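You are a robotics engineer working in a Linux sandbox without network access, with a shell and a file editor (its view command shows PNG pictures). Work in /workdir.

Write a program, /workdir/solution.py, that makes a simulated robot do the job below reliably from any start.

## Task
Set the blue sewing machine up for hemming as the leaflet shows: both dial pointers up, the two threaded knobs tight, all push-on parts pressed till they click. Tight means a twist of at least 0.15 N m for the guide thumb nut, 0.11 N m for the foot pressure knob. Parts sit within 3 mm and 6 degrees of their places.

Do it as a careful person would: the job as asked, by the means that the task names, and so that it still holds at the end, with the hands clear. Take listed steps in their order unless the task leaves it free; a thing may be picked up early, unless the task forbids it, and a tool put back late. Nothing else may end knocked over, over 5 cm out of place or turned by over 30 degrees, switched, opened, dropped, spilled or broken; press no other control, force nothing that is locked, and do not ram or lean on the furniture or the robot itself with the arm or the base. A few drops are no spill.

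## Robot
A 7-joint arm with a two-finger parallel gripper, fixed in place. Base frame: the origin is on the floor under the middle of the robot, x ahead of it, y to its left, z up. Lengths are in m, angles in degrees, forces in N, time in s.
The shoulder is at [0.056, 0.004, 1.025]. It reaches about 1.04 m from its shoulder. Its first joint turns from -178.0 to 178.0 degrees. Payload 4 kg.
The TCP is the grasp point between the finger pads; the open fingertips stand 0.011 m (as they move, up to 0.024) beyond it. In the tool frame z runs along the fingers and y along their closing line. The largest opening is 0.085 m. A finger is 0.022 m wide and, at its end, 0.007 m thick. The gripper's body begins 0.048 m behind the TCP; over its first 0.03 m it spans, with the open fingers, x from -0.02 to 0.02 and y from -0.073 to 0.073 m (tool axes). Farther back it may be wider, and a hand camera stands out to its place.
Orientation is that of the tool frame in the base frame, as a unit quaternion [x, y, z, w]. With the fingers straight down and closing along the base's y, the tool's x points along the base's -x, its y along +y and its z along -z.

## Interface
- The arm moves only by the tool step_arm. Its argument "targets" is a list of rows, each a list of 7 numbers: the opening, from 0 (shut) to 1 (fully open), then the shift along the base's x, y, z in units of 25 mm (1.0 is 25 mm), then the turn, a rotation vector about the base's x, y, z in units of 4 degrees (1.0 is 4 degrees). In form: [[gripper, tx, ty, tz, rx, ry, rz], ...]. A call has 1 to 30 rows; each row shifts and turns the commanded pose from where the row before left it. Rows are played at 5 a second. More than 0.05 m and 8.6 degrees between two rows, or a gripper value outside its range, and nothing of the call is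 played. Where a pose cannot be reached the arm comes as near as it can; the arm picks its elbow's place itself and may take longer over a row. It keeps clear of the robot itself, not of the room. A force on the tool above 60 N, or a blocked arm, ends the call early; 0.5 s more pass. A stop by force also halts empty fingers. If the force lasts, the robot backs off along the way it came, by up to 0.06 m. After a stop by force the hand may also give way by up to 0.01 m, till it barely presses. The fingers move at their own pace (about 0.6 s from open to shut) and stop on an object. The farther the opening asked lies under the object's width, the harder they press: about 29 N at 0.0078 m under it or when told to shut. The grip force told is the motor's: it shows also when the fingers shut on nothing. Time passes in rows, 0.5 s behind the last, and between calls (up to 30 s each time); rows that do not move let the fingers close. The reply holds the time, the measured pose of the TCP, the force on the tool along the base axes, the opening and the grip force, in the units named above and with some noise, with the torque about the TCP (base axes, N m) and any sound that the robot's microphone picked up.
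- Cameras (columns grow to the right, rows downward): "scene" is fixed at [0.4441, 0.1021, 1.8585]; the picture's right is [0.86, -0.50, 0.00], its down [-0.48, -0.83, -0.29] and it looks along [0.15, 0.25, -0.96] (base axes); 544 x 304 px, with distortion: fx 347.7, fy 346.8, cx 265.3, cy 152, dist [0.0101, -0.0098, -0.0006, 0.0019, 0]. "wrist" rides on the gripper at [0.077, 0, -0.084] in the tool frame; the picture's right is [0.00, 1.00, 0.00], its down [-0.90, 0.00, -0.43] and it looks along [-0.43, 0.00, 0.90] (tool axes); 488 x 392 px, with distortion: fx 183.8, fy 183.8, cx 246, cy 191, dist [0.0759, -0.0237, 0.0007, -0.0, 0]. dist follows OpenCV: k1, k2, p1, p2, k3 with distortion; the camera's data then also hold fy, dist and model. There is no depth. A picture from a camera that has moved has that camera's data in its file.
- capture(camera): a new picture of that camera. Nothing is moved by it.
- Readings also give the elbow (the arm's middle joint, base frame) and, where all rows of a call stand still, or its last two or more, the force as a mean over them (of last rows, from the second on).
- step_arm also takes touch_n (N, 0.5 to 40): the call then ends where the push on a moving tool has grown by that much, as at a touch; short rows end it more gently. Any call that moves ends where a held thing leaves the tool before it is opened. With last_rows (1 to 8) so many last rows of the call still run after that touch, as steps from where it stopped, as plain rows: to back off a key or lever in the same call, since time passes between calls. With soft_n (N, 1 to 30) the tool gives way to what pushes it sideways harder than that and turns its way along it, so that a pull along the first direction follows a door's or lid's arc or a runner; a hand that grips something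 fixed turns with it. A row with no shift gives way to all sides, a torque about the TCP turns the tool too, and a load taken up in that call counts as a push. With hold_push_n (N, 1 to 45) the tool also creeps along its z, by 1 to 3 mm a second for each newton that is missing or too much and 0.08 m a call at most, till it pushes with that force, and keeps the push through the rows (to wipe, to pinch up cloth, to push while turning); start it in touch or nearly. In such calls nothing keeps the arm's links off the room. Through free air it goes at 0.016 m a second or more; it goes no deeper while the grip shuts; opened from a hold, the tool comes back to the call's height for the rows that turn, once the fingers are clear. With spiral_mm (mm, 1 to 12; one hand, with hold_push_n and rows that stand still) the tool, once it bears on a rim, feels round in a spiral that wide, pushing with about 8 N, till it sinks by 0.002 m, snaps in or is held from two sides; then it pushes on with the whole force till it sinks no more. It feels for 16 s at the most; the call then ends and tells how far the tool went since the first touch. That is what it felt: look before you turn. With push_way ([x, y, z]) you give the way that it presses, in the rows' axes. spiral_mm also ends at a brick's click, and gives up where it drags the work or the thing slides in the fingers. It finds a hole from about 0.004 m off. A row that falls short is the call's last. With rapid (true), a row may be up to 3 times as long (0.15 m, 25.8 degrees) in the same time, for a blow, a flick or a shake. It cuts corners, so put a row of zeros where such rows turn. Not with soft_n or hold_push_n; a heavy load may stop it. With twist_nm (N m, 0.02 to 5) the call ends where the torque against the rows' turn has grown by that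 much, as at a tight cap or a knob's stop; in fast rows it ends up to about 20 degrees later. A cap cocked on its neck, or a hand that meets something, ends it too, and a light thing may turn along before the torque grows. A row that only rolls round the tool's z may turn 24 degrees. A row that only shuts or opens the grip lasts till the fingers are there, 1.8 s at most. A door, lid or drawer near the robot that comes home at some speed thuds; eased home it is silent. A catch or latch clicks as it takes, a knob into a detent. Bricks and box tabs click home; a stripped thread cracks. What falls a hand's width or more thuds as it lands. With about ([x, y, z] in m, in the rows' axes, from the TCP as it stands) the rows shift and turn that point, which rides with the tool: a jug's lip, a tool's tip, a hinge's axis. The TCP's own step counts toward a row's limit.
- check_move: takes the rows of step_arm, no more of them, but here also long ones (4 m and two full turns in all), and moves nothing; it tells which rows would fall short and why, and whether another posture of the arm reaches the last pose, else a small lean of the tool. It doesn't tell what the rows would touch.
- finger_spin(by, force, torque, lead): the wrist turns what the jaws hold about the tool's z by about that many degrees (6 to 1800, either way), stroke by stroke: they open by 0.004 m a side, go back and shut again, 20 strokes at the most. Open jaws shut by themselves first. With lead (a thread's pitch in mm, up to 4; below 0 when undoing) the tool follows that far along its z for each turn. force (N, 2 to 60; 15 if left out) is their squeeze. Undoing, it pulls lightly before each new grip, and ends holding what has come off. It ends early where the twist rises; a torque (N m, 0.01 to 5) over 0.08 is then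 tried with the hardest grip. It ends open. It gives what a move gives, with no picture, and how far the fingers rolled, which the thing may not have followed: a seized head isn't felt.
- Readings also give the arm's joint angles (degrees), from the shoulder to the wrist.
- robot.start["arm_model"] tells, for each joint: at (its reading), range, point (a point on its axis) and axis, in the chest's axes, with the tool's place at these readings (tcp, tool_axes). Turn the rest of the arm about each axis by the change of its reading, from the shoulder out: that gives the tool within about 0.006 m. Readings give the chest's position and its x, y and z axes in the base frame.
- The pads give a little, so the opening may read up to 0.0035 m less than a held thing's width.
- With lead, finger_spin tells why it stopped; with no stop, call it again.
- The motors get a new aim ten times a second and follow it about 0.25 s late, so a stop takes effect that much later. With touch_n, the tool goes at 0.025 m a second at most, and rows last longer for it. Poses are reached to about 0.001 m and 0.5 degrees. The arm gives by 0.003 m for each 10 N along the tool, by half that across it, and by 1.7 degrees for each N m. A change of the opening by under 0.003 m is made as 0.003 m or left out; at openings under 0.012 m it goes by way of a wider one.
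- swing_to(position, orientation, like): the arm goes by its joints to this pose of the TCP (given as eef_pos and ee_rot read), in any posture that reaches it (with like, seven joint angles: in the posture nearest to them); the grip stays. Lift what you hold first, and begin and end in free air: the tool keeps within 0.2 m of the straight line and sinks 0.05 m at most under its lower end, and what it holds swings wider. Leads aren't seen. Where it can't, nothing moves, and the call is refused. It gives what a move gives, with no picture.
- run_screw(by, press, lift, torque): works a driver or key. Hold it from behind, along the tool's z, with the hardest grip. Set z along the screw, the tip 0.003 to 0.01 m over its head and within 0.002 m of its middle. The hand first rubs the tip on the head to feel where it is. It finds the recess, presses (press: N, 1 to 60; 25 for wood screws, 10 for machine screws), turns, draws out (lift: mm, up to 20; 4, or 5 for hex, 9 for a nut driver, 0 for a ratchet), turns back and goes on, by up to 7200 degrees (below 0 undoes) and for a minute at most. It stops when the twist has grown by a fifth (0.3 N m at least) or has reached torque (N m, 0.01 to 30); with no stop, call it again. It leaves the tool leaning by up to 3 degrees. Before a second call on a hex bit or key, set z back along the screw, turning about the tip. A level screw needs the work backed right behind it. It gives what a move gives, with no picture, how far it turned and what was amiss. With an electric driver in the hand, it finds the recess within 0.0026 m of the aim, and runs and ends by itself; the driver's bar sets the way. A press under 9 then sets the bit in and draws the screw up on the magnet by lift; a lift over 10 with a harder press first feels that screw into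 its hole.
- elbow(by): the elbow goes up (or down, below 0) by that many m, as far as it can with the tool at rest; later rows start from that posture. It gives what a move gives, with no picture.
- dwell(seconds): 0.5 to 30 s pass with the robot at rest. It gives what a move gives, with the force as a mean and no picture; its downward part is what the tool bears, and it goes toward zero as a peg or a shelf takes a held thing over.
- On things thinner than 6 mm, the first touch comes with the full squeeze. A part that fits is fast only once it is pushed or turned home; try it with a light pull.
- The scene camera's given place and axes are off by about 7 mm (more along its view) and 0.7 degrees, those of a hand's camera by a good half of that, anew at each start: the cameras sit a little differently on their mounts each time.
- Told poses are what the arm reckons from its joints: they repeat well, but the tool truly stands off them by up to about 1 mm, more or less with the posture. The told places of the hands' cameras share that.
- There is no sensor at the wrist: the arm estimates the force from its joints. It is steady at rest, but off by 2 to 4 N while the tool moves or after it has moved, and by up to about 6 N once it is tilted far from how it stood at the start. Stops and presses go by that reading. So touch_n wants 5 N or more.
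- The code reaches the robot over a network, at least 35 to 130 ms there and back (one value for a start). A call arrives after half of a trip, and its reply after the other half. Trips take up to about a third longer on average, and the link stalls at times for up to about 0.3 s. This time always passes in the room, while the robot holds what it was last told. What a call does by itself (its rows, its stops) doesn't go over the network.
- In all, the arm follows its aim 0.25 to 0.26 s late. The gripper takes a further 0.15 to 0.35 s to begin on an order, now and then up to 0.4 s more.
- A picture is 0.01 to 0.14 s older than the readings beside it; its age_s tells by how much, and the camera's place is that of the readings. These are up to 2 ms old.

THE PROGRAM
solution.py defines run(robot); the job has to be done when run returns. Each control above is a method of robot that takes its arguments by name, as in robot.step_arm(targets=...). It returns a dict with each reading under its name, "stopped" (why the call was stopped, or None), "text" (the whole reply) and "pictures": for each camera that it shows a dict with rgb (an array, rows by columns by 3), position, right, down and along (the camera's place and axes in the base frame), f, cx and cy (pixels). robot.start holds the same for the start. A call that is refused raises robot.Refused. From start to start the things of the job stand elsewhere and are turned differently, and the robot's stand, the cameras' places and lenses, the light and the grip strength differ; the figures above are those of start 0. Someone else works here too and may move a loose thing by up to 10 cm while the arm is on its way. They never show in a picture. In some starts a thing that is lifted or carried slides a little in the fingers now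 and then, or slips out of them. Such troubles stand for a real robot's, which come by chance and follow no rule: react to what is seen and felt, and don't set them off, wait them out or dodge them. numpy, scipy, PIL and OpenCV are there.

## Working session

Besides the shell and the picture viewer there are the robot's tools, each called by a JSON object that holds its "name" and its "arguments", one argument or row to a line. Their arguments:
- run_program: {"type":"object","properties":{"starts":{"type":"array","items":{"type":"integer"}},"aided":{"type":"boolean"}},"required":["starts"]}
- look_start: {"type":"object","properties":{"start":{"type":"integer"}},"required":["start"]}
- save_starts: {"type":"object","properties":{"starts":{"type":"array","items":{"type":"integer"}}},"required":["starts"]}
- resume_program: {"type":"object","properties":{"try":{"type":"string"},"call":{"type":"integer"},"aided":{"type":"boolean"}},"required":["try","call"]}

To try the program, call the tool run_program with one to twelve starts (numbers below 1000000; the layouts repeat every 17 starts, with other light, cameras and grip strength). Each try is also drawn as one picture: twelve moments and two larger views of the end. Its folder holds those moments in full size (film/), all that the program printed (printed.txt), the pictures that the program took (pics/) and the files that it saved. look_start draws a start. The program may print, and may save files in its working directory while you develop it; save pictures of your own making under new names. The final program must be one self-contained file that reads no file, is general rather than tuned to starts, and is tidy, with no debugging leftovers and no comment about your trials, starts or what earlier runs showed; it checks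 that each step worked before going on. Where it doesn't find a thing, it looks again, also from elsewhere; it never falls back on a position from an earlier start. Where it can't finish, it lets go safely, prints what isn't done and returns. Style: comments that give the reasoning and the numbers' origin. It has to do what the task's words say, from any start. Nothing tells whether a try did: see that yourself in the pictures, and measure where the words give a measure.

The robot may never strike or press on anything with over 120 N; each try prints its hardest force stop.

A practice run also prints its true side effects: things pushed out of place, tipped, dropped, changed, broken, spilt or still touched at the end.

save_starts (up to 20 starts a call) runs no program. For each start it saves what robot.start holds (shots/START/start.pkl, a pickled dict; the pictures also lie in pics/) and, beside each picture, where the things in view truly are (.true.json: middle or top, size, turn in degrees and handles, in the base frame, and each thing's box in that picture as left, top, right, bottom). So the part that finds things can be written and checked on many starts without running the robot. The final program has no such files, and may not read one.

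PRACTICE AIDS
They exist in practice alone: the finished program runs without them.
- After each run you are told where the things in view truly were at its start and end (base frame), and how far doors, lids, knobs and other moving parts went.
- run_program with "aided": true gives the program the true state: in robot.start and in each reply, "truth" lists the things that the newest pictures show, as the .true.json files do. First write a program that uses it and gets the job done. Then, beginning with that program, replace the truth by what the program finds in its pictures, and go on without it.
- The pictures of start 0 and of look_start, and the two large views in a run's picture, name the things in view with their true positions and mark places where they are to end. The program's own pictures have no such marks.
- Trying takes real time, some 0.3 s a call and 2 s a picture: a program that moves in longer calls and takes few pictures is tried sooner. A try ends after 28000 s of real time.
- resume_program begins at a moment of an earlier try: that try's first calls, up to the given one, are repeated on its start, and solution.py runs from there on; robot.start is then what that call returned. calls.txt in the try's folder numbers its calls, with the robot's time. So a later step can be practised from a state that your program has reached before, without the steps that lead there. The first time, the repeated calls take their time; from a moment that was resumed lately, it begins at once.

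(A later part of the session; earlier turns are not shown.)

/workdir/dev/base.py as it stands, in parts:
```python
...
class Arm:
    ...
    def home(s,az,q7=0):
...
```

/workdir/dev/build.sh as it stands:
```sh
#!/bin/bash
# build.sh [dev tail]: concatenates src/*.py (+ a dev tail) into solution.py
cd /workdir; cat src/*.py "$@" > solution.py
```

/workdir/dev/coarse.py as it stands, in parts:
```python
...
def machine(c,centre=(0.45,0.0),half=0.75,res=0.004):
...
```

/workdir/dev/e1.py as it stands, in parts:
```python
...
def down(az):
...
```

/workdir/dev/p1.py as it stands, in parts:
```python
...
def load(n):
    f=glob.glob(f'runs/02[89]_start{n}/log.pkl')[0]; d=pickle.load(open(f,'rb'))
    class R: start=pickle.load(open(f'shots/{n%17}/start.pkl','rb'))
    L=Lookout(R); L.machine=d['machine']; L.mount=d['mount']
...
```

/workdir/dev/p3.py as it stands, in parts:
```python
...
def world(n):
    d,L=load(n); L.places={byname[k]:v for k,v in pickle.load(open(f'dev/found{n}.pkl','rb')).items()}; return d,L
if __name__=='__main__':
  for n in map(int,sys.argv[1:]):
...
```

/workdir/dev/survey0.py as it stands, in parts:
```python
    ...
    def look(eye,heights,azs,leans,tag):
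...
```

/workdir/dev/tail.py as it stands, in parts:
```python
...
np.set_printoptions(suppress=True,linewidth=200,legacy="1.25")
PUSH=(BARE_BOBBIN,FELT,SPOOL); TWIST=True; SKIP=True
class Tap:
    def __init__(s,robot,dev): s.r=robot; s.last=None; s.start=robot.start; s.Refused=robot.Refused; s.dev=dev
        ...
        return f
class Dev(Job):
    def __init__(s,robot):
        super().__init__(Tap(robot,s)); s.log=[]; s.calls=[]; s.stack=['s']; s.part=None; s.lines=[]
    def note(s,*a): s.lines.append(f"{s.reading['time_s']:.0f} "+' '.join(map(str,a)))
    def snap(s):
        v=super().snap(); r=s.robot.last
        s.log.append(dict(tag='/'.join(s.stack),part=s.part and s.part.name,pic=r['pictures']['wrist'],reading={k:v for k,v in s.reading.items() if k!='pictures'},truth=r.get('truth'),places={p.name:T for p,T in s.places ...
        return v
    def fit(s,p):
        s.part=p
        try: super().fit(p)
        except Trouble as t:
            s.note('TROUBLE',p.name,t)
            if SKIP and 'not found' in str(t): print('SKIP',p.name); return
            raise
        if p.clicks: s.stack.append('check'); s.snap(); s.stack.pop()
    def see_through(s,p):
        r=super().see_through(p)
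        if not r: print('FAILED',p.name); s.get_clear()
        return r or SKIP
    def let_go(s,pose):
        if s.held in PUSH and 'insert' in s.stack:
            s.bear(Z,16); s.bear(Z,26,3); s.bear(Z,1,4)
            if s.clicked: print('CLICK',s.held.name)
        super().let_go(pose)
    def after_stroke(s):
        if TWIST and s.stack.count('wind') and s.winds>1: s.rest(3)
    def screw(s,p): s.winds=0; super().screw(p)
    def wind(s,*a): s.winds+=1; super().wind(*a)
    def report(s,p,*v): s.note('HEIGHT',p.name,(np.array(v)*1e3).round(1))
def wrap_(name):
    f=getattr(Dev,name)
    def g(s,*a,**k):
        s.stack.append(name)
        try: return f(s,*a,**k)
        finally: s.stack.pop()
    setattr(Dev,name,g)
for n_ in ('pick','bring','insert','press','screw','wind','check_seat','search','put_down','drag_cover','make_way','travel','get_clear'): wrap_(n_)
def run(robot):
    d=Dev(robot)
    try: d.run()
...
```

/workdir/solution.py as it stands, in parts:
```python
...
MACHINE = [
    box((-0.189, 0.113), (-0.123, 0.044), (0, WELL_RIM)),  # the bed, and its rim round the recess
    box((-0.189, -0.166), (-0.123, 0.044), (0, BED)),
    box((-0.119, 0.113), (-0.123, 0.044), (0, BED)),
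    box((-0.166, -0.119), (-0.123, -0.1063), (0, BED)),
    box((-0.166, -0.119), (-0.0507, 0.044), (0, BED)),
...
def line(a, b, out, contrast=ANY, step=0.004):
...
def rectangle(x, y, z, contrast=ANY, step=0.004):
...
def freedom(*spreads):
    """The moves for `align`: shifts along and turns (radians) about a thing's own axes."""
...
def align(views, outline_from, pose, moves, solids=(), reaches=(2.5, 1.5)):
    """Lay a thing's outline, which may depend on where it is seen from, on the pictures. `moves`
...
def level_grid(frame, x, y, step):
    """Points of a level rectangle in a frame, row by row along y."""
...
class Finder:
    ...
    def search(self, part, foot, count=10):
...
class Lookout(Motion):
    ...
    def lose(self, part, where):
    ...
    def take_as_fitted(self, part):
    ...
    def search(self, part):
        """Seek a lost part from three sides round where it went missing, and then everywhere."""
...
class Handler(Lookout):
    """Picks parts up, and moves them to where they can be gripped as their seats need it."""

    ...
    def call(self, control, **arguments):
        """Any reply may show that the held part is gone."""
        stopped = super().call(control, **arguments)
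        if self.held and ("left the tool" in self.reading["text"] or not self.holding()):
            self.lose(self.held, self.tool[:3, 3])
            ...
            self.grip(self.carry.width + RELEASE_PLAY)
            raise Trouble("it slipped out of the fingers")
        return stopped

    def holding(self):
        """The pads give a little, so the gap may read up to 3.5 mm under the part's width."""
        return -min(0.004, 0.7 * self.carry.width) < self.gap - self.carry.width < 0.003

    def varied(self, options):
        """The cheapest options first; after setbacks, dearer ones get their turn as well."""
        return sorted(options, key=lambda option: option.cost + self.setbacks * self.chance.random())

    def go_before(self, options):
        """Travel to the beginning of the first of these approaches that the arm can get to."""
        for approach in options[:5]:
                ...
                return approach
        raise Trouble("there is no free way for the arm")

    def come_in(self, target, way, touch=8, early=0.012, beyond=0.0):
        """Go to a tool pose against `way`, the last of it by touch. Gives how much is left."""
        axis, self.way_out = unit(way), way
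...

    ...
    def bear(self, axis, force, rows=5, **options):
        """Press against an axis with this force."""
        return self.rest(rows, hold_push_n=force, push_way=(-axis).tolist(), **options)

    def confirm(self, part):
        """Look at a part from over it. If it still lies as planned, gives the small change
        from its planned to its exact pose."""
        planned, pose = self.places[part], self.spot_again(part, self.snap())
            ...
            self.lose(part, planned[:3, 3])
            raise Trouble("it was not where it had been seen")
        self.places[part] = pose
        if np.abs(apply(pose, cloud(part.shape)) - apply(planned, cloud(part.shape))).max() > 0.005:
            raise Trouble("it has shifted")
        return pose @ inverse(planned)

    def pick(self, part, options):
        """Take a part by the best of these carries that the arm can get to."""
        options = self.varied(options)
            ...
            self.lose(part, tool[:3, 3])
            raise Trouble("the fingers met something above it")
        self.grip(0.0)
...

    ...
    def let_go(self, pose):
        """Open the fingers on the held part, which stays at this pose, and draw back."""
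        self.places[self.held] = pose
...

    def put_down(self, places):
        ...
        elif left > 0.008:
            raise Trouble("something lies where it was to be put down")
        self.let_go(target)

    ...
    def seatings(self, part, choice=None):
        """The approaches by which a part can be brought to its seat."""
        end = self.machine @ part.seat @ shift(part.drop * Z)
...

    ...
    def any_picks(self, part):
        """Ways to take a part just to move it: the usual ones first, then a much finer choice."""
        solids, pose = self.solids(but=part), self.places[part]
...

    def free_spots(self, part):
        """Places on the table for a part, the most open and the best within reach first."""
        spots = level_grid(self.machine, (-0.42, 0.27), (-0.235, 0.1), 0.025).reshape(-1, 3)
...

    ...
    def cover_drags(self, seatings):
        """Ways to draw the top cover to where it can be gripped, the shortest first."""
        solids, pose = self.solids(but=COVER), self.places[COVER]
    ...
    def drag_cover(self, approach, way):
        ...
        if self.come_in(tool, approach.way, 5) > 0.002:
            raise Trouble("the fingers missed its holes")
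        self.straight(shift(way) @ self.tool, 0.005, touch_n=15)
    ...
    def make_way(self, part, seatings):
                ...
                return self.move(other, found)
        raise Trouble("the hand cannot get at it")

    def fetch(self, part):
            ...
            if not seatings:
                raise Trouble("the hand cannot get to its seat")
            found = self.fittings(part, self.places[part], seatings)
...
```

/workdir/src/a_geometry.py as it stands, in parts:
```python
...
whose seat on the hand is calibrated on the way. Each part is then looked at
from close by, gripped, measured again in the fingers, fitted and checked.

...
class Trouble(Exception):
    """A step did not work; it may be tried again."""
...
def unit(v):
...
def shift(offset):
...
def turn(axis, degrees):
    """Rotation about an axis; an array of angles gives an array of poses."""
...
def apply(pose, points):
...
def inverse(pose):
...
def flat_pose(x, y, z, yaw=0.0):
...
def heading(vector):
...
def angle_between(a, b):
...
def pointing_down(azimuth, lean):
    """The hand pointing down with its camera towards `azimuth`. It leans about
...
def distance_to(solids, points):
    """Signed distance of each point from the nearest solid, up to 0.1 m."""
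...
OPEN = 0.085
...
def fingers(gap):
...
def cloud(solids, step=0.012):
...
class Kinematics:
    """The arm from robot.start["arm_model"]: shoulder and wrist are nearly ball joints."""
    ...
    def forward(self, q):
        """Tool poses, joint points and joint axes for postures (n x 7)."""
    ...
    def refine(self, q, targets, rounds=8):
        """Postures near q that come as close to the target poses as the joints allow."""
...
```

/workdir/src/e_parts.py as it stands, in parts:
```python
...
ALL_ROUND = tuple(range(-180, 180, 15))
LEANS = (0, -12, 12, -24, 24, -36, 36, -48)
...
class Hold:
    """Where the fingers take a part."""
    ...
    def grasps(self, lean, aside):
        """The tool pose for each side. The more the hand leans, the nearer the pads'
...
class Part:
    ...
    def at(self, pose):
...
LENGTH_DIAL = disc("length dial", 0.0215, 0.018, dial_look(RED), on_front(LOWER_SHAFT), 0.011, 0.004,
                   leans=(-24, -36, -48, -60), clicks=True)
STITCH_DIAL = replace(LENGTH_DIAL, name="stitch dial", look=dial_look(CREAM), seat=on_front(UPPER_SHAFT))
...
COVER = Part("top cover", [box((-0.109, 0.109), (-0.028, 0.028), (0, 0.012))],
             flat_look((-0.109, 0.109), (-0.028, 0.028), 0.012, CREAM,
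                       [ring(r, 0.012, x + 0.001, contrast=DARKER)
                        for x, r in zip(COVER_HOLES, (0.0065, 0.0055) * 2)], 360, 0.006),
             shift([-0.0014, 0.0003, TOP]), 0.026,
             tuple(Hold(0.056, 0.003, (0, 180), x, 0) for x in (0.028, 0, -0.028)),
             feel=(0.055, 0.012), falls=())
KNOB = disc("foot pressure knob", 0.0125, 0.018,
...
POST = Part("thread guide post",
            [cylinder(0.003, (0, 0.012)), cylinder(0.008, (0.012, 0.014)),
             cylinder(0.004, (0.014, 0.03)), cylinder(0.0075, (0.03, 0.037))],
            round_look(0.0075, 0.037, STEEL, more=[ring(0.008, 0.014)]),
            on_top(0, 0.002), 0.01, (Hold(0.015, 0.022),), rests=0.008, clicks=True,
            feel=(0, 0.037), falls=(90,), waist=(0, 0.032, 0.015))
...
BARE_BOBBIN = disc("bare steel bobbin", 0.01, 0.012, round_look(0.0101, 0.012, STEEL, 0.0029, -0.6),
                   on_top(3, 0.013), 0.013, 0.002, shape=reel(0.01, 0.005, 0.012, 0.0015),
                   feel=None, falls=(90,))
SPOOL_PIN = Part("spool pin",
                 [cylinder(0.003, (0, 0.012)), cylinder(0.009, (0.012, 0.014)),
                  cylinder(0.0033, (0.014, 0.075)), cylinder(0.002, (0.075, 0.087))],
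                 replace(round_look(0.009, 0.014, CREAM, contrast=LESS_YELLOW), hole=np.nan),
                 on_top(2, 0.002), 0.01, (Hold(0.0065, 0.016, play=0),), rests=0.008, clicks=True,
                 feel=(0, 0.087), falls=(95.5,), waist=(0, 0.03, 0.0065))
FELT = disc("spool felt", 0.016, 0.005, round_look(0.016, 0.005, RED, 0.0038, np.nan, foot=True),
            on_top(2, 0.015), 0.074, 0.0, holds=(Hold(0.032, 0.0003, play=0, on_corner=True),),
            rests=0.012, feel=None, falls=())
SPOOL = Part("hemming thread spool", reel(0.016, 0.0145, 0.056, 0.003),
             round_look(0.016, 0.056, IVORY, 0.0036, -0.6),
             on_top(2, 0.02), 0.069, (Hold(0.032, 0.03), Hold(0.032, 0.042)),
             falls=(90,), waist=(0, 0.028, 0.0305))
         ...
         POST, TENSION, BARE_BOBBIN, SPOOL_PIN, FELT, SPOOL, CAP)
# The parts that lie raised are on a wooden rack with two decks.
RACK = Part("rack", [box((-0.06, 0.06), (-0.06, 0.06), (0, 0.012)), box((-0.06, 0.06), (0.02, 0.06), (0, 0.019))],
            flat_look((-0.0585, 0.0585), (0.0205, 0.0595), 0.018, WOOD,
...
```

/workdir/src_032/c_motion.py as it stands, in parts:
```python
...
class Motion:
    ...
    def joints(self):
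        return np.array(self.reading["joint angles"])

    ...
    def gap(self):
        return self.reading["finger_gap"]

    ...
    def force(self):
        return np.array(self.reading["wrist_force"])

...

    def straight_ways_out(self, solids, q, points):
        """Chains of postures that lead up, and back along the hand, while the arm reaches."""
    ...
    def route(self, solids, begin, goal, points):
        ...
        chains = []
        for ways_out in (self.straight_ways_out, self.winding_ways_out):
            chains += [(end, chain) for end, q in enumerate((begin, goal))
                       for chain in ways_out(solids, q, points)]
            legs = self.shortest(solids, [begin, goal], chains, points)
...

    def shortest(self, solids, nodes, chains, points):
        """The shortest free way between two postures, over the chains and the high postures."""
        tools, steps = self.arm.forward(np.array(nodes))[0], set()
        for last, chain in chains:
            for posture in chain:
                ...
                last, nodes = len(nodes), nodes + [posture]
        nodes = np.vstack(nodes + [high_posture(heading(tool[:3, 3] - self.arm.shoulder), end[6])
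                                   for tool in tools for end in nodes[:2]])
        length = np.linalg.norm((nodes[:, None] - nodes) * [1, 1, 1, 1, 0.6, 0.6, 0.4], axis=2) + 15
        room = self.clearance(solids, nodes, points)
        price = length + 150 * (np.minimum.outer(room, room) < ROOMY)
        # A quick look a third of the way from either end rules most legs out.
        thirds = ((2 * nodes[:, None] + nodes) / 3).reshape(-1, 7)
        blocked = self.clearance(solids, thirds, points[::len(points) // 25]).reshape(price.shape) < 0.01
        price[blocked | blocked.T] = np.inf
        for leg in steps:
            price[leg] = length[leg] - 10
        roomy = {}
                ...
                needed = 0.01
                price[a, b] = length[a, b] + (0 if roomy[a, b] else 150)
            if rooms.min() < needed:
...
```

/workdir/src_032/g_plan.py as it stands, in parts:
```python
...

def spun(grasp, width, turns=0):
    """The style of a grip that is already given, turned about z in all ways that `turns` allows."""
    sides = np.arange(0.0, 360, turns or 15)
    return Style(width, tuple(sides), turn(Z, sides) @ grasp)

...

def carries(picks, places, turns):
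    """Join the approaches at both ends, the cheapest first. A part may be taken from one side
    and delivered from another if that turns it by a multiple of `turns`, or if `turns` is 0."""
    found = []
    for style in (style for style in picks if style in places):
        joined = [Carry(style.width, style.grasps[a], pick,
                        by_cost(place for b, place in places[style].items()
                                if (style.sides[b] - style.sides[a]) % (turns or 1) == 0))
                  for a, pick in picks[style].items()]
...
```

```bash
cd /workdir && cat > src/i_handler.py <<'EOF'


# ---------------------------------------------------------- handling the parts

# Fingertip corners in two of the top cover's holes can draw it over the table.
IN_HOLES = Hold(0.061, 0.009, (-90, 90), -0.01, 0, on_corner=True)
STEEP_LEANS = tuple(range(-60, 46, 15))  # two of them can add up to a quarter turn
# Places round the machine, in its frame, by which a part can be carried low over the table.
LOW_ROAD = ((-0.29, 0.0), (-0.27, -0.17), (-0.12, -0.19), (0.04, -0.19), (0.21, -0.17), (0.24, 0.0))


class Handler(Lookout):
    """Picks parts up, and moves them to where they can be gripped as their seats need it."""

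    def __init__(self, robot):
        super().__init__(robot)
        self.held = None  # the part in the fingers
        self.carry = None  # how it is held, and where it can go
        self.origin = None  # its pose before it was taken
        self.way_out = np.zeros(3)  # the shift that takes the hand out of a narrow place
        self.setbacks = 0  # in the present step
        self.chance = np.random.default_rng(0)

    def call(self, control, **arguments):
        """Any reply may show that the held part is gone."""
        stopped = super().call(control, **arguments)
        if self.held and ("left the tool" in self.reading["text"] or not self.holding()):
            part, foot = self.held, (self.tool @ inverse(self.carry.grasp))[:3, 3]
            self.held, self.load = None, []
            x, y, z = apply(inverse(self.machine @ part.seat), foot)
            if np.hypot(x, y) < 0.006 and z < part.entry + (0.003 if part.feel else -0.003):
                self.take_as_fitted(part)  # it was on its pin; in doubt, a touch will tell
            else:
                self.lose(part, foot)
            self.grip(self.carry.width + RELEASE_PLAY)
            raise Trouble("it slipped out of the fingers")
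        return stopped

    def holding(self):
        """The pads give a little, so the gap may read up to 3.5 mm under the part's width."""
        return -min(0.004, 0.7 * self.carry.width) < self.gap - self.carry.width < 0.003

    def toll(self, q):
        """A small part is carried low, level and well inside the table's edge."""
        if not self.held:
            return super().toll(q)
        poses = inverse(self.machine) @ self.arm.forward(q)[0] @ inverse(self.carry.grasp)
        return (poses[:, 2, 3] / 0.1 + np.minimum(angle_between(poses[:, :3, 2], Z) / 20, 2)
                + np.clip(-0.22 - poses[:, 1, 3], 0, 0.1) / 0.005)

    def junctions(self, ends):
        postures = super().junctions(ends)
        if self.held:
            spots = apply(self.machine, np.c_[LOW_ROAD, np.full(len(LOW_ROAD), 0.12)])
            for q, tool in zip(ends, self.arm.forward(ends)[0]):
                swing = heading(spots - self.arm.shoulder) - heading(tool[:3, 3] - self.arm.shoulder)
                tools = turn(Z, swing) @ tool
                tools[:, :3, 3] = spots
                found = self.arm.refine(q + np.outer(swing, np.eye(7)[0]), tools, 12)
                postures += list(found[(found[:, 3] > 16) & (np.abs(found[:, 0]) < 125)])
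        return postures

    def varied(self, options):
        """The cheapest options first; after setbacks, dearer ones get their turn as well."""
        return sorted(options, key=lambda option: option.cost + self.setbacks * self.chance.random())

    def go_before(self, options):
        """Travel to the beginning of the first of these approaches that the arm can get to."""
        for approach in options[:5]:
            if not self.held:
                self.grip(min(approach.gap, self.opening))
            if self.travel(self.solids(), shift(approach.way) @ approach.tool, approach.posture):
                if not self.held:
                    self.grip(approach.gap)
                return approach
        raise Trouble("there is no free way for the arm")

    def come_in(self, target, way, touch=8, early=0.012, beyond=0.0):
        """Go to a tool pose against `way`, the last of it by touch. Gives how much is left."""
        axis, self.way_out = unit(way), way
        self.reach(shift(early * axis) @ target)
        self.straight(shift(-beyond * axis) @ target, 0.004, touch_n=touch)
        return (self.tool[:3, 3] - target[:3, 3]) @ axis

    def back_out(self):
        way, self.way_out = self.way_out, np.zeros(3)
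        if way.any():
            self.straight(shift(way) @ self.tool)

    def bear(self, axis, force, rows=5, **options):
        """Press against an axis with this force."""
        return self.rest(rows, hold_push_n=force, push_way=(-axis).tolist(), **options)

    def confirm(self, part):
        """Look at a part from over it. If it still lies as planned, gives the small change
        from its planned to its exact pose."""
        planned, pose = self.places[part], self.spot_again(part, self.snap())
        if pose is None:
            self.lose(part, planned[:3, 3])
            raise Trouble("it was not where it had been seen")
        self.places[part] = pose
        if np.abs(apply(pose, cloud(part.shape)) - apply(planned, cloud(part.shape))).max() > 0.005:
            raise Trouble("it has shifted")
        return pose @ inverse(planned)

    def pick(self, part, options):
        """Take a part by the best of these carries that the arm can get to."""
        options = self.varied(options)
        approach = self.go_before([carry.pick for carry in options])
        carry = next(carry for carry in options if carry.pick is approach)
        tool = self.confirm(part) @ approach.tool
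        if self.come_in(tool, approach.way) > 0.003:
            self.lose(part, tool[:3, 3])
            raise Trouble("the fingers met something above it")
        self.grip(0.0)
        # The pads centre the part between them; along them it stays where the hand came to rest.
        off = shift((inverse(tool) @ self.tool)[:3, 3] * [1, 0, 1])
        self.carry = replace(carry, grasp=carry.grasp @ off,
                             places=[replace(place, tool=place.tool @ off) for place in carry.places])
        if not self.holding():
            self.lose(part, tool[:3, 3])
            raise Trouble("the fingers did not get hold of it")
        self.held, self.origin = part, self.places.pop(part)
        self.load = part.at(inverse(self.carry.grasp))
        self.back_out()

    def let_go(self, pose):
        """Open the fingers on the held part, which stays at this pose, and draw back."""
        self.places[self.held] = pose
        self.held, self.load = None, []
        self.grip(self.carry.width + RELEASE_PLAY)
        self.back_out()

    def put_down(self, places):
        part, approach = self.held, self.go_before(places)
        pose = approach.tool @ inverse(self.carry.grasp)
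        left = self.come_in(approach.tool, approach.way, 6, beyond=0.001)
        if left > 0.005 and part in PEGGED:
            self.bear(Z, 8, 10, spiral_mm=4)  # its peg has missed the hole in the rack
        elif left > 0.008:
            raise Trouble("something lies where it was to be put down")
        self.let_go(pose)
        frame = stance_of(part, pose)[1]
        if angle_between(frame[:3, 2], Z) > 1 or frame[2, 3] > self.machine[2, 3] + part.rests + 0.003:
            self.lose(part, frame[:3, 3])  # it was not let go at rest, so it has to be looked for

    def put_back(self):
        """Put the held part where it came from or, after setbacks, on a free spot."""
        back = replace(self.carry.pick, cost=0.0, tool=self.origin @ self.carry.grasp)
        self.put_down(self.varied([back] + self.landings(self.held, self.carry.grasp, self.carry.width)[:4]))

    def move(self, part, options):
        self.pick(part, options)
        self.put_down(self.carry.places)

    def free_spots(self, part):
        """Places on the table for a part, the most open and the best within reach first."""
        spots = level_grid(self.machine, (-0.42, 0.27), (-0.235, 0.1), 0.025).reshape(-1, 3)
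        room = (distance_to(self.solids(but=part)[1:], spots + 0.005 * Z)
                - max(stance.radius for stance in STANCES[part]))
        stretch = np.linalg.norm((spots - self.arm.shoulder)[:, :2], axis=1)
        order = np.argsort(((stretch - 0.52) / 0.15) ** 2 - np.minimum(room, 0.07) / 0.02)
        chosen = []
        for spot in spots[order][room[order] > 0.02]:
            if all(np.linalg.norm(spot - other) > 0.06 for other in chosen):
                chosen.append(spot)
        return chosen[:10]

    def seatings(self, part, choice):
        """The approaches by which a part can be brought to its seat."""
        end = self.machine @ part.seat @ shift(part.drop * Z)
        return approaches(self, self.solids(but=part), end, part.entry + STANDOFF - part.drop,
                          RELEASE_PLAY, choice)

    def landings(self, part, grasp, width, sideways=False):
        """The approaches that let a part down on a free spot, so nearly upright that it falls
        on its foot. From upside down that takes two turns, with a rest `sideways` between them."""
        body, choice = cloud(part.shape), []
        tipping = np.degrees(np.arctan2(body[body[:, 2] < 1e-4, 0].max(), body[:, 2].mean()))
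        for lean in STEEP_LEANS:
            tool = pointing_down(0.0, lean)
            pose = tool @ inverse(grasp)
            tilt, points = angle_between(pose[:3, 2], Z), apply(pose, body)
            if tilt < 0.85 * tipping or (sideways and abs(tilt - part.falls[0]) < 4):
                lowest = min(points[:, 2].min(), apply(tool, cloud(fingers(width)))[:, 2].min() - 0.002)
                tool = shift(-np.r_[points[:, :2].mean(0), lowest]) @ tool
                choice.append(replace(spun(tool, width), cost=(lean / 56) ** 2 + tilt / 20))
        for spot in self.free_spots(part) if choice else ():
            places = listed(approaches(self, self.solids(but=part), shift(spot), 0.04, RELEASE_PLAY, choice))
            if places:
                return places
        return []

    def onward(self, part, pose, seatings):
        """The carries that take a part on from this pose: to its seat or, if it has fallen over,
        back onto its foot. The pegged parts do not stand, and are fitted as they lie."""
        solids, (stance, frame) = self.solids(but=part), stance_of(part, pose)
        if stance is part:
            return carries(part, approaches(self, solids, pose, HOVER, PICK_PLAY, seatings), seatings)
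        picks = approaches(self, solids, frame, HOVER, PICK_PLAY, styles(stance.holds, STEEP_LEANS))
        found = []
        for style, sides in picks.items():
            for side in sorted(sides, key=lambda side: sides[side].cost)[:2]:
                grasp = inverse(stance.inner) @ style.grasps[side]
                if part in PEGGED:
                    places = listed(self.seatings(part, [spun(grasp, style.width)]))
                else:
                    places = self.landings(part, grasp, style.width, stance is not STANCES[part][1])
                found += [Carry(style.width, grasp, sides[side], places)] * bool(places)
        return by_cost(found)

    def any_picks(self, part):
        """Ways to take a part just to move it: the usual ones first, then a much finer choice."""
        solids, (stance, frame) = self.solids(but=part), stance_of(part, self.places[part])
        picks = approaches(self, solids, frame, HOVER, PICK_PLAY, styles(stance.holds, LEANS))
        fine = [replace(hold, sides=tuple(range(-180, 180, 6)), play=0.007)
                for hold in stance.holds[-1:] if hold.sides == ALL_ROUND]
        for roll in (0.0, 12.0, -12.0):
            if not picks:
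                picks = approaches(self, solids, frame, 0.03, PICK_PLAY - 0.002,
                                   styles(fine, range(-66, 43, 6)), roll)
        return cheapest(picks, 6)

    def moves_aside(self, part, seatings=None):
        """The carries to a free spot; with `seatings`, to one from which the part can be taken on."""
        stance, picks, best = stance_of(part, self.places[part])[0], self.any_picks(part), (np.inf, [])
        for tried, spot in enumerate(self.free_spots(part) if picks else ()):
            for yaw in range(0, stance.look.turns or 1, 30):
                frame = flat_pose(*spot, yaw)
                found = carries(stance, picks, approaches(self, self.solids(but=part), frame, 0.04,
                                                          RELEASE_PLAY, picks))
                then = [0.0]
                if found and seatings:
                    then = [carry.cost for carry in self.onward(part, frame @ stance.inner, seatings)]
                if found and then and found[0].places[0].cost + then[0] < best[0]:
                    best = found[0].places[0].cost + then[0], found
            if best[0] < 6 + tried:
                break
        return best[1]

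    def cover_drags(self, seatings):
        """Ways to draw the top cover to where it can be gripped, the shortest first."""
        solids, pose = self.solids(but=COVER), self.places[COVER]
        choice = [Style(IN_HOLES.width, IN_HOLES.sides, IN_HOLES.grasps(lean, 0.002 * np.sign(lean)))
                  for lean in (-24, 24, -18, -35, 35)]
        starts = approaches(self, solids, pose, 0.04, 0.0, choice)
        for length in (0.015, 0.025, 0.035, 0.05, 0.07):
            for angle in (90, -90, 60, -60, 120, -120):
                way = length * (pose @ turn(Z, float(angle)))[:3, 0]
                swept = np.array([apply(shift(share * way) @ pose, cloud(COVER.shape)) for share in (0.5, 1)])
                if distance_to(solids[1:], swept).min() > 0.006:
                    ends = approaches(self, solids, shift(way) @ pose, 0.04, 0.0, starts)
                    # The fingers have to lean the way they pull, or they would ride up out of the holes.
                    found = [carry for carry in carries(COVER, starts, ends) if carry.pick.tool[:3, 2] @ way < 0]
                    end = shift(way - 0.003 * unit(way)) @ pose
                    if found and any(carry.cost < 5 for carry in self.onward(COVER, end, seatings)):
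                        yield found[0].pick, way

    def drag_cover(self, approach, way):
        self.go_before([approach])
        tool = self.confirm(COVER) @ approach.tool
        if self.come_in(tool, approach.way, 5) > 0.002:
            raise Trouble("the fingers missed its holes")
        self.straight(shift(way) @ self.tool, 0.005, touch_n=15)
        self.places[COVER] = shift((self.tool - tool)[:3, 3] * [1, 1, 0]) @ self.places[COVER]
        self.back_out()

    def make_way(self, part, seatings):
        """Get a part into a place where it can be taken: move it, or else its neighbour."""
        if stance_of(part, self.places[part])[0] not in PEGGED:
            found = self.moves_aside(part, cheapest(seatings, 4))
            if found:
                return self.move(part, found)
        for drag in self.cover_drags(seatings) if part is COVER else ():
            return self.drag_cover(*drag)
        points = apply(self.places[part], cloud(part.shape))
        gaps = {other: distance_to(other.at(pose), points).min() for other, pose in self.places.items()
                if other not in (part, RACK, *PEGGED, *self.fitted)}
        for other in sorted((other for other in gaps if gaps[other] < 0.08), key=gaps.get):
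            found = self.moves_aside(other)
            if found:
                return self.move(other, found)
        raise Trouble("the hand cannot get at it")

    def fetch(self, part):
        """Take a part so that it can be fitted. False if it first had to be moved or turned."""
        seatings = self.seatings(part, styles(part.holds[:1], part.leans))
        if not seatings:
            raise Trouble("the hand cannot get to its seat")
        found = self.onward(part, self.places[part], seatings)
        if not found:
            self.make_way(part, seatings)
        elif part in PEGGED or stance_of(part, self.places[part])[0] is part:
            self.pick(part, found)
        else:
            self.move(part, found)
        return self.held is part
EOF
cat > src/j_job.py <<'EOF'


# ------------------------------------------------------------------ the job

PITCH = 0.001  # of both threads, which are six turns long
STROKE_STEP = 7.5  # degrees a row
OVER_TOP = 0.002  # touches are planned to end this high, as the well's parts lie under its rim
SEATED = 0.0025  # inside the 3 mm that are allowed; a touch is good to about 1 mm


class Job(Handler):
    """Fits the parts one after the other."""

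    @property
    def clicked(self):
        return "snap" in self.heard

    def wiggle(self, axis, angle, force):
        """Turn the held part about its axis while leaning on it, which frees it where it binds."""
        middle = (self.tool @ inverse(self.carry.grasp))[:3, 3]
        self.play(np.tile(np.r_[0, 0, 0, axis * angle / 3], (3, 1)), hold_push_n=force,
                  push_way=(-axis).tolist(), about=(middle - self.tool[:3, 3]).tolist())

    def turn_in_hand(self):
        """How far the held dial has turned as its knurls settled between the pads."""
        dial, view = self.held, self.snap()
        pose = view.tool @ inverse(self.carry.grasp)
        found, share = align([view], dial.outline, pose, freedom(0.002, 0.002, 0, 0, 0, 0.06),
                             dial.at(pose), (4, 2.5, 1.5, 1.5))
        return heading((inverse(pose) @ found)[:3, 0]) if share > 0.3 else 0.0

    def insert(self, part):
        """Slide the held part onto its pin or into its socket, and let go of it."""
        approach, grasp = self.go_before(self.varied(self.carry.places)), self.carry.grasp
        target, axis, entry = approach.tool @ inverse(grasp), unit(approach.way), part.entry - part.drop
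        end = target @ turn(Z, -self.turn_in_hand() if part in DIALS else 0.0) @ grasp

        def left():
            return (self.tool[:3, 3] - end[:3, 3]) @ axis

        for width in (4, 7):
            if self.come_in(end, approach.way, 7, entry + 0.006, 0.004) > max(entry - 0.003, 0.002):
                self.bear(axis, 25 if part.clicks else 8, 10, spiral_mm=width)
            if self.clicked or left() < max(entry - 0.002, 0.002):
                break
        else:
            raise Trouble("it does not go in")
        if part.clicks:
            # Push fits need up to 24 N, and the force reading is up to 4 N off.
            for force in (12, 20, 27, 32):
                if not self.clicked:
                    self.bear(axis, force)
        else:
            # It may catch again on a shoulder farther down, or bind on one of two pins.
            for angle in (1.0, 2.0, 3.0) if part.keyed else (0.0,):
                if left() > 0.002:
                    self.bear(axis, 8, 10, spiral_mm=3)
                for share in (1, -2, 1) if angle else ():
                    if left() > 0.002:
                        self.wiggle(axis, share * angle, 7)
            if left() > 0.006:
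                raise Trouble("it sticks on its way down")
        if abs(self.force @ axis) > 5:
            self.bear(axis, 1, 4)  # a bent arm would spring forward as the fingers open
        self.fitted.append(part)
        self.let_go(target @ shift(-part.drop * Z))

    def touches(self, part):
        """The approaches that set the shut fingertips on a part that is on the machine."""
        x, z = part.feel
        along, aside = (x, 0.0) if part.keyed else (0.0, x)  # a round part can be felt all round
        tips = Hold(0.0, z + OVER_TOP, part.holds[0].sides, along, on_corner=True)
        choice = [Style(0.0, tips.sides, tips.grasps(lean, aside * np.sign(lean)), (lean / 40) ** 2)
                  for lean in LEANS if lean or not aside]
        options = listed(approaches(self, self.solids(but=part), self.places[part], 0.03, 0.0, choice))
        return self.varied(replace(option, cost=option.cost + self.miss(option.tool) / 0.02) for option in options)

    def feel(self, part, touch):
        """Set the fingertips on a part. Gives how much higher it stands than it should."""
        height = self.come_in(touch.tool, touch.way, 7, 0.018, OVER_TOP + 0.005) + OVER_TOP
        if not -0.0035 < height < part.entry + 0.002:
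            self.lose(part, self.places[part][:3, 3])
            raise Trouble("the fingertips do not feel it in its place")
        return height

    def take_off_again(self, part, height, reason):
        """Count a part that will not go home as a loose one, which lies this far over its seat."""
        self.fitted.remove(part)
        self.places[part] = self.places[part] @ shift(height * Z)
        raise Trouble(reason)

    def press_home(self, part):
        """Feel that a part is down; if it is not, press it till it clicks or rub it till it drops."""
        touch = self.go_before(self.touches(part))
        axis, height = unit(touch.way), self.feel(part, touch)
        for force in (14, 24, 32):
            if part.clicks and not self.clicked:
                self.bear(axis, force)
            elif not part.clicks and height > SEATED:
                self.bear(axis, force / 2, 10, spiral_mm=4)
                height = self.feel(part, touch)
        self.back_out()
        if not (self.clicked if part.clicks else height <= SEATED):
            self.take_off_again(part, height, "it does not go home")

    def stroke_plan(self, part):
        """The longest turn that the hand can give a knob: the tool's poses along it, clockwise and
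        with the knob right down, and the approach to the first of them."""
        seat, solids = self.machine @ part.seat, self.solids(but=part)
        # A leaning pad touches the most of a low knob with its corner just past the axis.
        hold = Hold(part.holds[0].width, part.height / 2 - 0.0037,
                    tuple(np.arange(180, -180, -STROKE_STEP)), on_corner=True)
        choice = [Style(hold.width, hold.sides, hold.grasps(lean, 0.001 * np.sign(lean)), (lean / 56) ** 2)
                  for lean in (0, -12, 12, -24, 24, 30, -36)]
        options = approaches(self, solids, seat, 0.03, PICK_PLAY, choice)
        for rows in range(12, 3, -1):
            runs = [[sides.get((first + k) % len(hold.sides)) for k in range(rows + 1)]
                    for sides in options.values() for first in sides]
            runs = [run for run in runs if all(run)]
            if runs:
                strokes = np.array([[approach.tool for approach in run] for run in runs])
                postures, costs = self.rate(solids, strokes[:, ::2])
                costs += [max(approach.cost for approach in run) for run in runs]
                best = (costs + self.setbacks * self.chance.random(len(costs))).argmin()
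                if costs[best] < 8 or (np.isfinite(costs[best]) and rows <= 6):
                    return strokes[best], replace(runs[best][0], posture=postures[best])
        raise Trouble("the hand has no room to turn it")

    def wind(self, stroke, approach, height, turns):
        """Turn a knob that stands `height` over its seat, stroke by stroke, following it down."""
        sweep, floor = STROKE_STEP * (len(stroke) - 1) / 360, min(height, 0.0)
        axis = np.zeros(3)  # where the knob is felt to be, against where it is thought to be

        def pull(planned):
            """A hand that grips the knob is drawn to its middle along the closing line."""
            closing = unit(planned[:3, 1] * [1, 1, 0])
            return closing * np.clip(closing @ (self.tool[:3, 3] - planned[:3, 3] - axis), -0.002, 0.002)

        self.go_before([approach])
        self.come_in(shift(height * Z) @ stroke[0], approach.way)
        for _ in range(int(np.ceil(turns / sweep))):
            begin = self.tool
            self.grip(0.0)
            axis += pull(stroke[0])
            heights = np.maximum(height - np.linspace(0, PITCH * sweep, len(stroke)), floor)
            stopped = self.follow((shift(axis + heights[:, None] * Z) @ stroke)[1:], begin)
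            if stopped and "left the tool" not in stopped:  # pads that slip may be taken for a loss
                raise Trouble("the hand was stopped as it turned")
            reached = np.argmin([angle_between(pose[:3, 1], self.tool[:3, 1]) for pose in stroke])
            axis += pull(stroke[reached])
            height = heights[reached]
            self.grip(approach.gap)
            self.follow(shift(axis + height * Z) @ stroke[np.r_[reached - 1:0:-1, 0, 0]])
        self.back_out()

    def screw(self, part):
        """Run a knob down its thread and tighten it. The arm's torque reading is too rough to stop
        by, so the pads serve as a clutch: they slip on the knob at 0.17 N m or more. It is tight
        once it is down and the fingertips feel that a whole turn of the hand took it no lower."""
        stroke, approach = self.stroke_plan(part)
        touch = self.go_before(self.touches(part))
        height, idle = self.feel(part, touch), 0
        self.back_out()
        if height > part.drop + 0.003:
            self.take_off_again(part, height, "it is not on its thread")
        for _ in range(8):
            self.wind(stroke, approach, height, max(height / PITCH, 1))
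            self.go_before([touch])
            before, height = height, self.feel(part, touch)
            self.back_out()
            idle = idle + 1 if before - height < 0.35 * PITCH else 0
            if idle and height < idle * SEATED / 2:
                return
            if idle == 2:
                break
        raise Trouble("it does not run down its thread")

    def fit(self, part):
        """Bring a part to its seat from wherever it is by now, and check that it is home."""
        for _ in range(8):
            if part not in self.places:
                self.search(part)
            if part not in self.fitted and self.fetch(part):
                self.insert(part)
            if part in self.fitted:
                break
        else:
            raise Trouble("the hand cannot get at it")
        if part.twist:
            self.screw(part)
        elif part.feel and not (part.clicks and self.clicked):
            self.press_home(part)

    def get_clear(self):
        """After a setback: leave the narrow place, and put back what is still in the fingers."""
        if not self.held and self.opening == 0 and self.gap > 0.002:
            self.grip(self.gap + RELEASE_PLAY)
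        self.back_out()
        if self.held:
            self.put_back()

    def withdraw(self):
        posture = high_posture(np.clip(self.joints[0], -100, 100), self.joints[6])
        if not self.travel(self.solids(), self.arm.forward(posture[None])[0][0], posture):
            self.straight(shift(0.03 * Z) @ self.tool, touch_n=8)
            raise Trouble("there is no free way for the arm")

    def see_through(self, name, step, *arguments):
        """Do a step, with more tries after setbacks. False if it could not be done."""
        self.heard = ""
        for self.setbacks in range(8):
            try:
                self.get_clear()
                step(*arguments)
                return True
            except (Trouble, self.robot.Refused) as trouble:
                print(f"{name}: {trouble}")
        return False

    def run(self):
        left = list(PARTS)
        if self.see_through("looking round", self.survey):
            while left and self.see_through(left[0].name, self.fit, left[0]):
                left.pop(0)
            self.see_through("taking the hand away", self.withdraw)
        print("Not done: " + ", ".join(part.name for part in left) if left else "The machine is set up.")


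def run(robot):
    Job(robot).run()
EOF
python3 - <<'EOF'
import re
def sub(f,a,b,n=1):
    s=open(f).read(); assert s.count(a)>=1,(f,a); open(f,'w').write(s.replace(a,b) if n==0 else s.replace(a,b,n))
sub('src/g_plan.py','''def carries(picks, places, turns):
    """Join the approaches at both ends, the cheapest first. A part may be taken from one side
    and delivered from another if that turns it by a multiple of `turns`, or if `turns` is 0."""
    found = []
    for style in (style for style in picks if style in places):
        joined = [Carry(style.width, style.grasps[a], pick,
                        by_cost(place for b, place in places[style].items()
                                if (style.sides[b] - style.sides[a]) % (turns or 1) == 0))''','''def carries(part, picks, places):
    """Join the approaches at both ends, the cheapest first. A part may be taken from one side
    and delivered from another if it looks the same after that turn."""
    found = []
    for style in (style for style in picks if style in places):
        joined = [Carry(style.width, inverse(part.inner) @ style.grasps[a], pick,
                        by_cost(place for b, place in places[style].items()
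                                if (style.sides[b] - style.sides[a]) % (part.look.turns or 1) == 0))''')
sub('src/g_plan.py','''def spun(grasp, width, turns=0):
    """The style of a grip that is already given, turned about z in all ways that `turns` allows."""
    sides = np.arange(0.0, 360, turns or 15)
    return Style(width, tuple(sides), turn(Z, sides) @ grasp)''','''def spun(grasp, width):
    """The style of a grip that is already given, turned all round about z."""
    return Style(width, ALL_ROUND, turn(Z, np.array(ALL_ROUND, float)) @ grasp)''')
sub('src/e_parts.py','''# The parts that lie raised''','''DIALS = (LENGTH_DIAL, STITCH_DIAL)
PEGGED = (POST, SPOOL_PIN)  # these two stand only in their holes in the rack
# The parts that lie raised''')
sub('src/e_parts.py','feel=(0.055, 0.012)','feel=(-0.068, 0.012)')
sub('src/c_motion.py','''        tools, steps = self.arm.forward(np.array(nodes))[0], set()
''','''        steps = set()
''')
sub('src/c_motion.py','''        nodes = np.vstack(nodes + [high_posture(heading(tool[:3, 3] - self.arm.shoulder), end[6])
                                   for tool in tools for end in nodes[:2]])
''','''        nodes = np.vstack(nodes + self.junctions(np.array(nodes[:2])))
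''')
sub('src/c_motion.py','''        price = length + 150 * (np.minimum.outer(room, room) < ROOMY)
        # A quick look a third of the way from either end rules most legs out.
        thirds = ((2 * nodes[:, None] + nodes) / 3).reshape(-1, 7)
''','''        # A quick look a third of the way from either end rules most legs out.
        thirds = ((2 * nodes[:, None] + nodes) / 3).reshape(-1, 7)
        tolls = self.toll(thirds).reshape(length.shape)
        fare = length * (1 + (tolls + tolls.T) / 2)
        price = fare + 150 * (np.minimum.outer(room, room) < ROOMY)
''')
sub('src/c_motion.py','price[leg] = length[leg] - 10','price[leg] = fare[leg] * (1 - 10 / length[leg])')
sub('src/c_motion.py','price[a, b] = length[a, b] + (0 if roomy[a, b] else 150)','price[a, b] = fare[a, b] + (0 if roomy[a, b] else 150)')
sub('src/c_motion.py','''    def shortest(self, solids, nodes, chains, points):
        """The shortest free way between two postures, over the chains and the high postures."""
''','''    def junctions(self, ends):
        """Postures in free air by which the arm may go from one end to the other."""
        return [high_posture(heading(tool[:3, 3] - self.arm.shoulder), end[6])
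                for tool in self.arm.forward(ends)[0] for end in ends]

    def toll(self, q):
        """By how much more than its length a way through these postures counts."""
        return np.zeros(len(q))

    def shortest(self, solids, nodes, chains, points):
        """The shortest free way between two postures, over the chains and the junctions."""
''')
sub('src/c_motion.py','def straight_ways_out(self, solids, q, points):','def straight_ways_out(self, q):')
sub('src/c_motion.py','''        for ways_out in (self.straight_ways_out, self.winding_ways_out):
            chains += [(end, chain) for end, q in enumerate((begin, goal))
                       for chain in ways_out(solids, q, points)]''','''        for ways_out in (self.straight_ways_out, lambda q: self.winding_ways_out(solids, q, points)):
            chains += [(end, chain) for end, q in enumerate((begin, goal)) for chain in ways_out(q)]''')
sub('src/a_geometry.py','''from close by, gripped, measured again in the fingers, fitted and checked.''','''from close by, gripped, fitted, and checked by its click or by touch. A part
that has been moved or has slipped is sought, set upright and taken again.''')
EOF
cat > dev/dry.py <<'EOF'
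# kinematic dry run of the whole job (no contact, no vision); saves carry paths to v/a.png
from p3 import *
import solution as S
PATHS=[]
class Fake:
    class Refused(Exception): pass
    def __init__(s,n):
        s.start=pickle.load(open(f'shots/{n%17}/start.pkl','rb')); s.arm=Kinematics(s.start); s.q=np.array(s.start['joint angles'],float); s.g=OPEN; s.t=0; s.job=None; s.n=0; s.worst=(1,)
        s.T=s.arm.forward(s.q[None])[0][0]; s.carried=0
    def rep(s):
        s.n+=1; return {'eef_pos':s.T[:3,3].tolist(),'ee_rot':Rotation.from_matrix(s.T[:3,:3]).as_quat(),'joint angles':s.q.tolist(),'finger_gap':s.g,'wrist_force':[0,0,0],'text':'heard: snap' if s.job.held and s.job.held.clicks and s.job.way_out.any() else '','stopped':None,'time_s':s.t}
    def dwell(s,seconds): s.t+=seconds+0.3; return s.rep()
    def track(s,a):
        j=s.job
        if j.held: PATHS.append((PARTS.index(j.held),apply(inverse(j.machine),s.arm.forward(np.linspace(a,s.q,8))[0][:,:3,3])))
    def swing_to(s,position,orientation,like):
        a=s.q; s.t+=1+np.abs(np.array(like)-s.q).max()/30; s.q=np.array(like); s.T=s.arm.forward(s.q[None])[0][0]; s.track(a); return s.rep()
    def step_arm(s,targets,about=None,**k):
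        for r in targets:
            r=np.array(r); assert np.linalg.norm(r[1:4])*0.025<=0.05*(3 if k.get('rapid') else 1) and np.linalg.norm(r[4:])*4<=8.6*(3 if k.get('rapid') else 1),r
            if k.get('touch_n')==7 and not s.job.held and s.g==0: r=r*(1-0.005/0.025)
            s.T[:3,3]+=r[1:4]*0.025; s.T[:3,:3]=Rotation.from_rotvec(r[4:]*4,degrees=True).as_matrix()@s.T[:3,:3]; s.t+=0.2
            a=s.q; s.q=s.arm.refine(s.q[None],s.T[None],3)[0]; s.track(a)
        s.g=targets[-1][0]*OPEN
        if s.g==0 and s.job.w: s.g=s.job.w
        s.t+=0.7; return s.rep()
class J(Job):
    w=0
    def survey(s): pass
    def snap(s): return None
    def turn_in_hand(s): return 0.0
    def spot_again(s,p,v): return s.places[p]
    def confirm(s,p): s.w=s.opening-PICK_PLAY; return np.eye(4)
    def touches(s,p): s.w=0; return super().touches(p)
    def put_down(s,pl):
        print('  aside',s.held.name,(apply(inverse(s.machine),pl[0].tool[:3,3])[:2]*1e3).round(),round(s.carry.pick.cost,1),round(pl[0].cost,1),end=';'); super().put_down(pl)
    def drag_cover(s,a,w):
        super().drag_cover(a,w); print('  drag',(w@s.machine[:3,:3]*1e3).round(),end=';')
    def stroke_plan(s,p):
        r=super().stroke_plan(p); print(f'  stroke {len(r[0])-1}/{angle_between(r[0][0][:3,2],-Z):.0f}/{r[1].cost:.1f}',end=';'); return r
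    def see_through(s,name,f,*a):
        s.heard=''
        try: f(*a); return True
        except Trouble as t: print(name,t); raise SystemError
def plot():
    im=np.full((560,1400,3),255,np.uint8)
    top=lambda p:(int((p[0]+.55)*700),int((.3-p[1])*700)); fr=lambda p:(int(700+(p[0]+.55)*700),int((.7-p[2])*700))
    for s in MACHINE:
        c=cloud([s]); a,b=c.min(0),c.max(0); cv2.rectangle(im,top(a),top(b),(0,0,0),1); cv2.rectangle(im,fr(a),fr(b),(0,0,0),1)
    cv2.line(im,top((-.55,-.3)),top((.45,-.3)),(0,0,0),2)
    for k,P in PATHS:
        col=(255,0,0) if k<5 else (0,150,0) if k<8 else (0,0,255)
        for p,q in zip(P,P[1:]): cv2.line(im,top(p),top(q),col,1); cv2.line(im,fr(p),fr(q),col,1)
    cv2.imwrite('v/a.png',im[:,:,::-1])
if __name__=='__main__':
  for n in map(int,sys.argv[1:]):
    d,L=world(n); f=Fake(n); j=J(f); f.job=j; j.machine=L.machine; j.places=L.places; t=time.time(); print(n,end='')
    try: j.run()
    except SystemError: pass
    print(' =>',len(j.fitted),round(f.t),f.n,'cpu',round(time.time()-t),flush=True)
  plot()
EOF
dev/build.sh; export OMP_NUM_THREADS=1 OPENBLAS_NUM_THREADS=1; time python3 dev/dry.py 18 19 20 21 23
```

```text
18  stroke 12/36/2.0;  aside small handwheel [-415. -160.] 1.3 0.4;  stroke 12/12/0.6;  aside hemming thread spool [  61. -249.] 1.6 1.1;The machine is set up.
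 => 17 679 373 cpu 157
19  stroke 12/36/2.0;  stroke 12/12/0.6;The machine is set up.
 => 17 626 352 cpu 114
20  stroke 12/36/2.0;  stroke 12/12/0.7;The machine is set up.
 => 17 642 350 cpu 119
21  stroke 12/36/2.0;  aside small handwheel [-428.  -33.] 2.8 0.7;  stroke 12/12/0.6;The machine is set up.
 => 17 631 361 cpu 76
23  stroke 12/36/2.6;  stroke 12/12/0.6;The machine is set up.
 => 17 650 357 cpu 83
real	9m11.648s
user	8m51.762s
sys	0m6.514s
```

View /workdir/v/a.png

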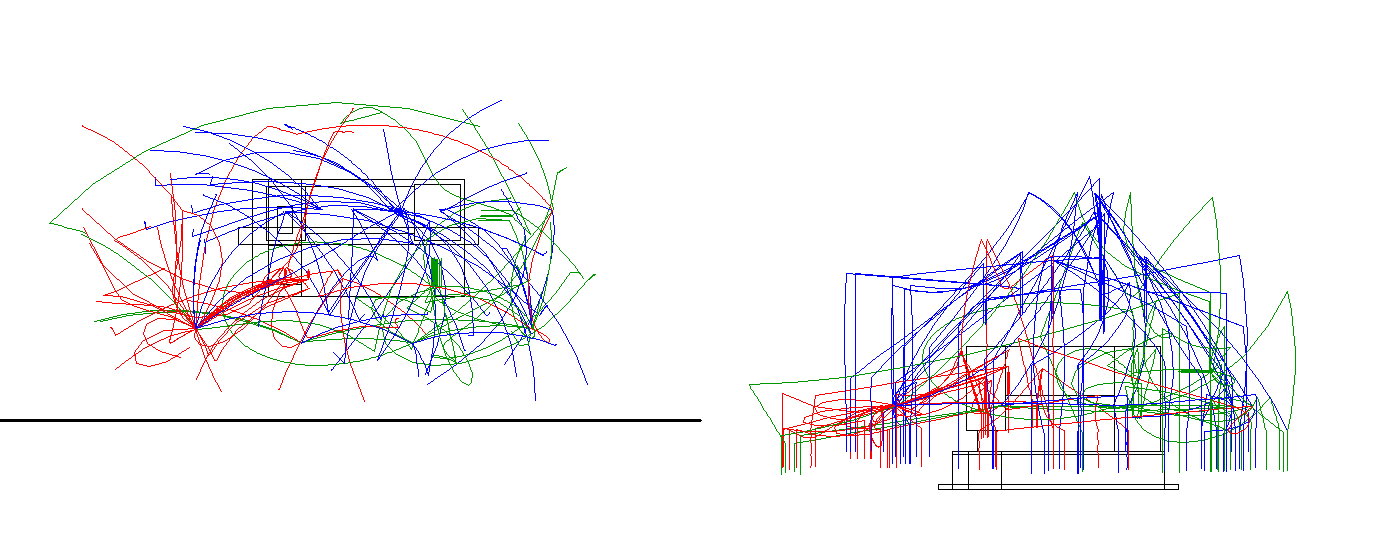

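```bash
cd /workdir && python3 - <<'EOF'
s=open('dev/tail.py').read()
a=s.index('class Dev(Job):')
s=s[:a].replace("PUSH=(BARE_BOBBIN,FELT,SPOOL); TWIST=True; SKIP=True\n","SKIP=True\n")+'''class Dev(Job):
    def __init__(s,robot):
        super().__init__(Tap(robot,s)); s.log=[]; s.calls=[]; s.stack=['s']; s.part=None; s.lines=[]
    def note(s,*a): s.lines.append(f"{s.reading['time_s']:.0f} "+' '.join(map(str,a)))
    def snap(s):
        v=super().snap(); r=s.robot.last
        s.log.append(dict(tag='/'.join(s.stack),part=s.part and s.part.name,pic=r['pictures']['wrist'],reading={k:v for k,v in s.reading.items() if k!='pictures'},truth=r.get('truth'),places={p.name:T for p,T in s.places.items()},held=s.held and s.held.name,grasp=s.held and s.carry.grasp,fitted=[p.name for p in s.fitted]))
        return v
    def fit(s,p):
        s.part=p
        try: super().fit(p)
        except Trouble as t:
            s.note('TROUBLE',p.name,t)
            if SKIP and 'not found' in str(t): print('SKIP',p.name); return
            raise
        s.stack.append('check'); s.snap(); s.stack.pop()
    def see_through(s,name,*a):
        r=super().see_through(name,*a)
        if not r: print('FAILED',name)
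        return r or SKIP
    def feel(s,p,t):
        h=super().feel(p,t); s.note('HEIGHT',p.name,round(h*1e3,1)); return h
    def turn_in_hand(s):
        a=super().turn_in_hand(); s.note('TURN',s.held.name,round(a,1)); return a
    def sight(s,p,views,table):
        b=super().sight(p,views,table); P=inverse(s.machine)@b.pose@b.part.inner
        s.note('SIGHT',p.name,len(views),(P[:3,3]*1e3).round(),f"t{angle_between(P[:3,2],Z):.0f} s{b.score:.2f}"); return b
def wrap_(name):
    f=getattr(Dev,name)
    def g(s,*a,**k):
        s.stack.append(name)
        try: return f(s,*a,**k)
        finally: s.stack.pop()
    setattr(Dev,name,g)
for n_ in ('pick','insert','press_home','feel','screw','wind','search','put_down','drag_cover','make_way','travel','get_clear'): wrap_(n_)
DEV=Dev
def run(robot):
    d=DEV(robot)
    try: d.run()
    except Exception as e: print(d.part and d.part.name,traceback.format_exc()[-500:])
    finally: pickle.dump(dict(log=d.log,calls=d.calls,lines=d.lines,machine=d.machine,mount=d.mount,table=d.table,start={k:v for k,v in robot.start.items() if k!='pictures'}),open('log.pkl','wb'))
'''
open('dev/tail.py','w').write(s)
open('dev/xdial.py','w').write('''
class XDial(Dev):
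    off=0
    def turn_in_hand(s):
        a=super().turn_in_hand(); k=int(abs(s.machine[0,3])*1e5)%6
        s.off={0:25,1:-25}.get(k,0)*(s.held is LENGTH_DIAL); return a-s.off
    def bear(s,axis,force,rows=5,**o):
        r=super().bear(axis,force,rows,**o)
        if s.off and force==27:
            while not s.clicked and abs(s.off)>1:
                d=-2.5*np.sign(s.off); super().bear(axis,3,3); s.wiggle(axis,d,3); s.off+=d; super().bear(axis,27)
            s.note('DIAL clicked' if s.clicked else 'DIAL none',s.off); s.off=0
        return r
DEV=XDial
''')
EOF
dev/build.sh dev/tail.py dev/xdial.py; python3 -c "import solution"
```

```text
(no output)
```

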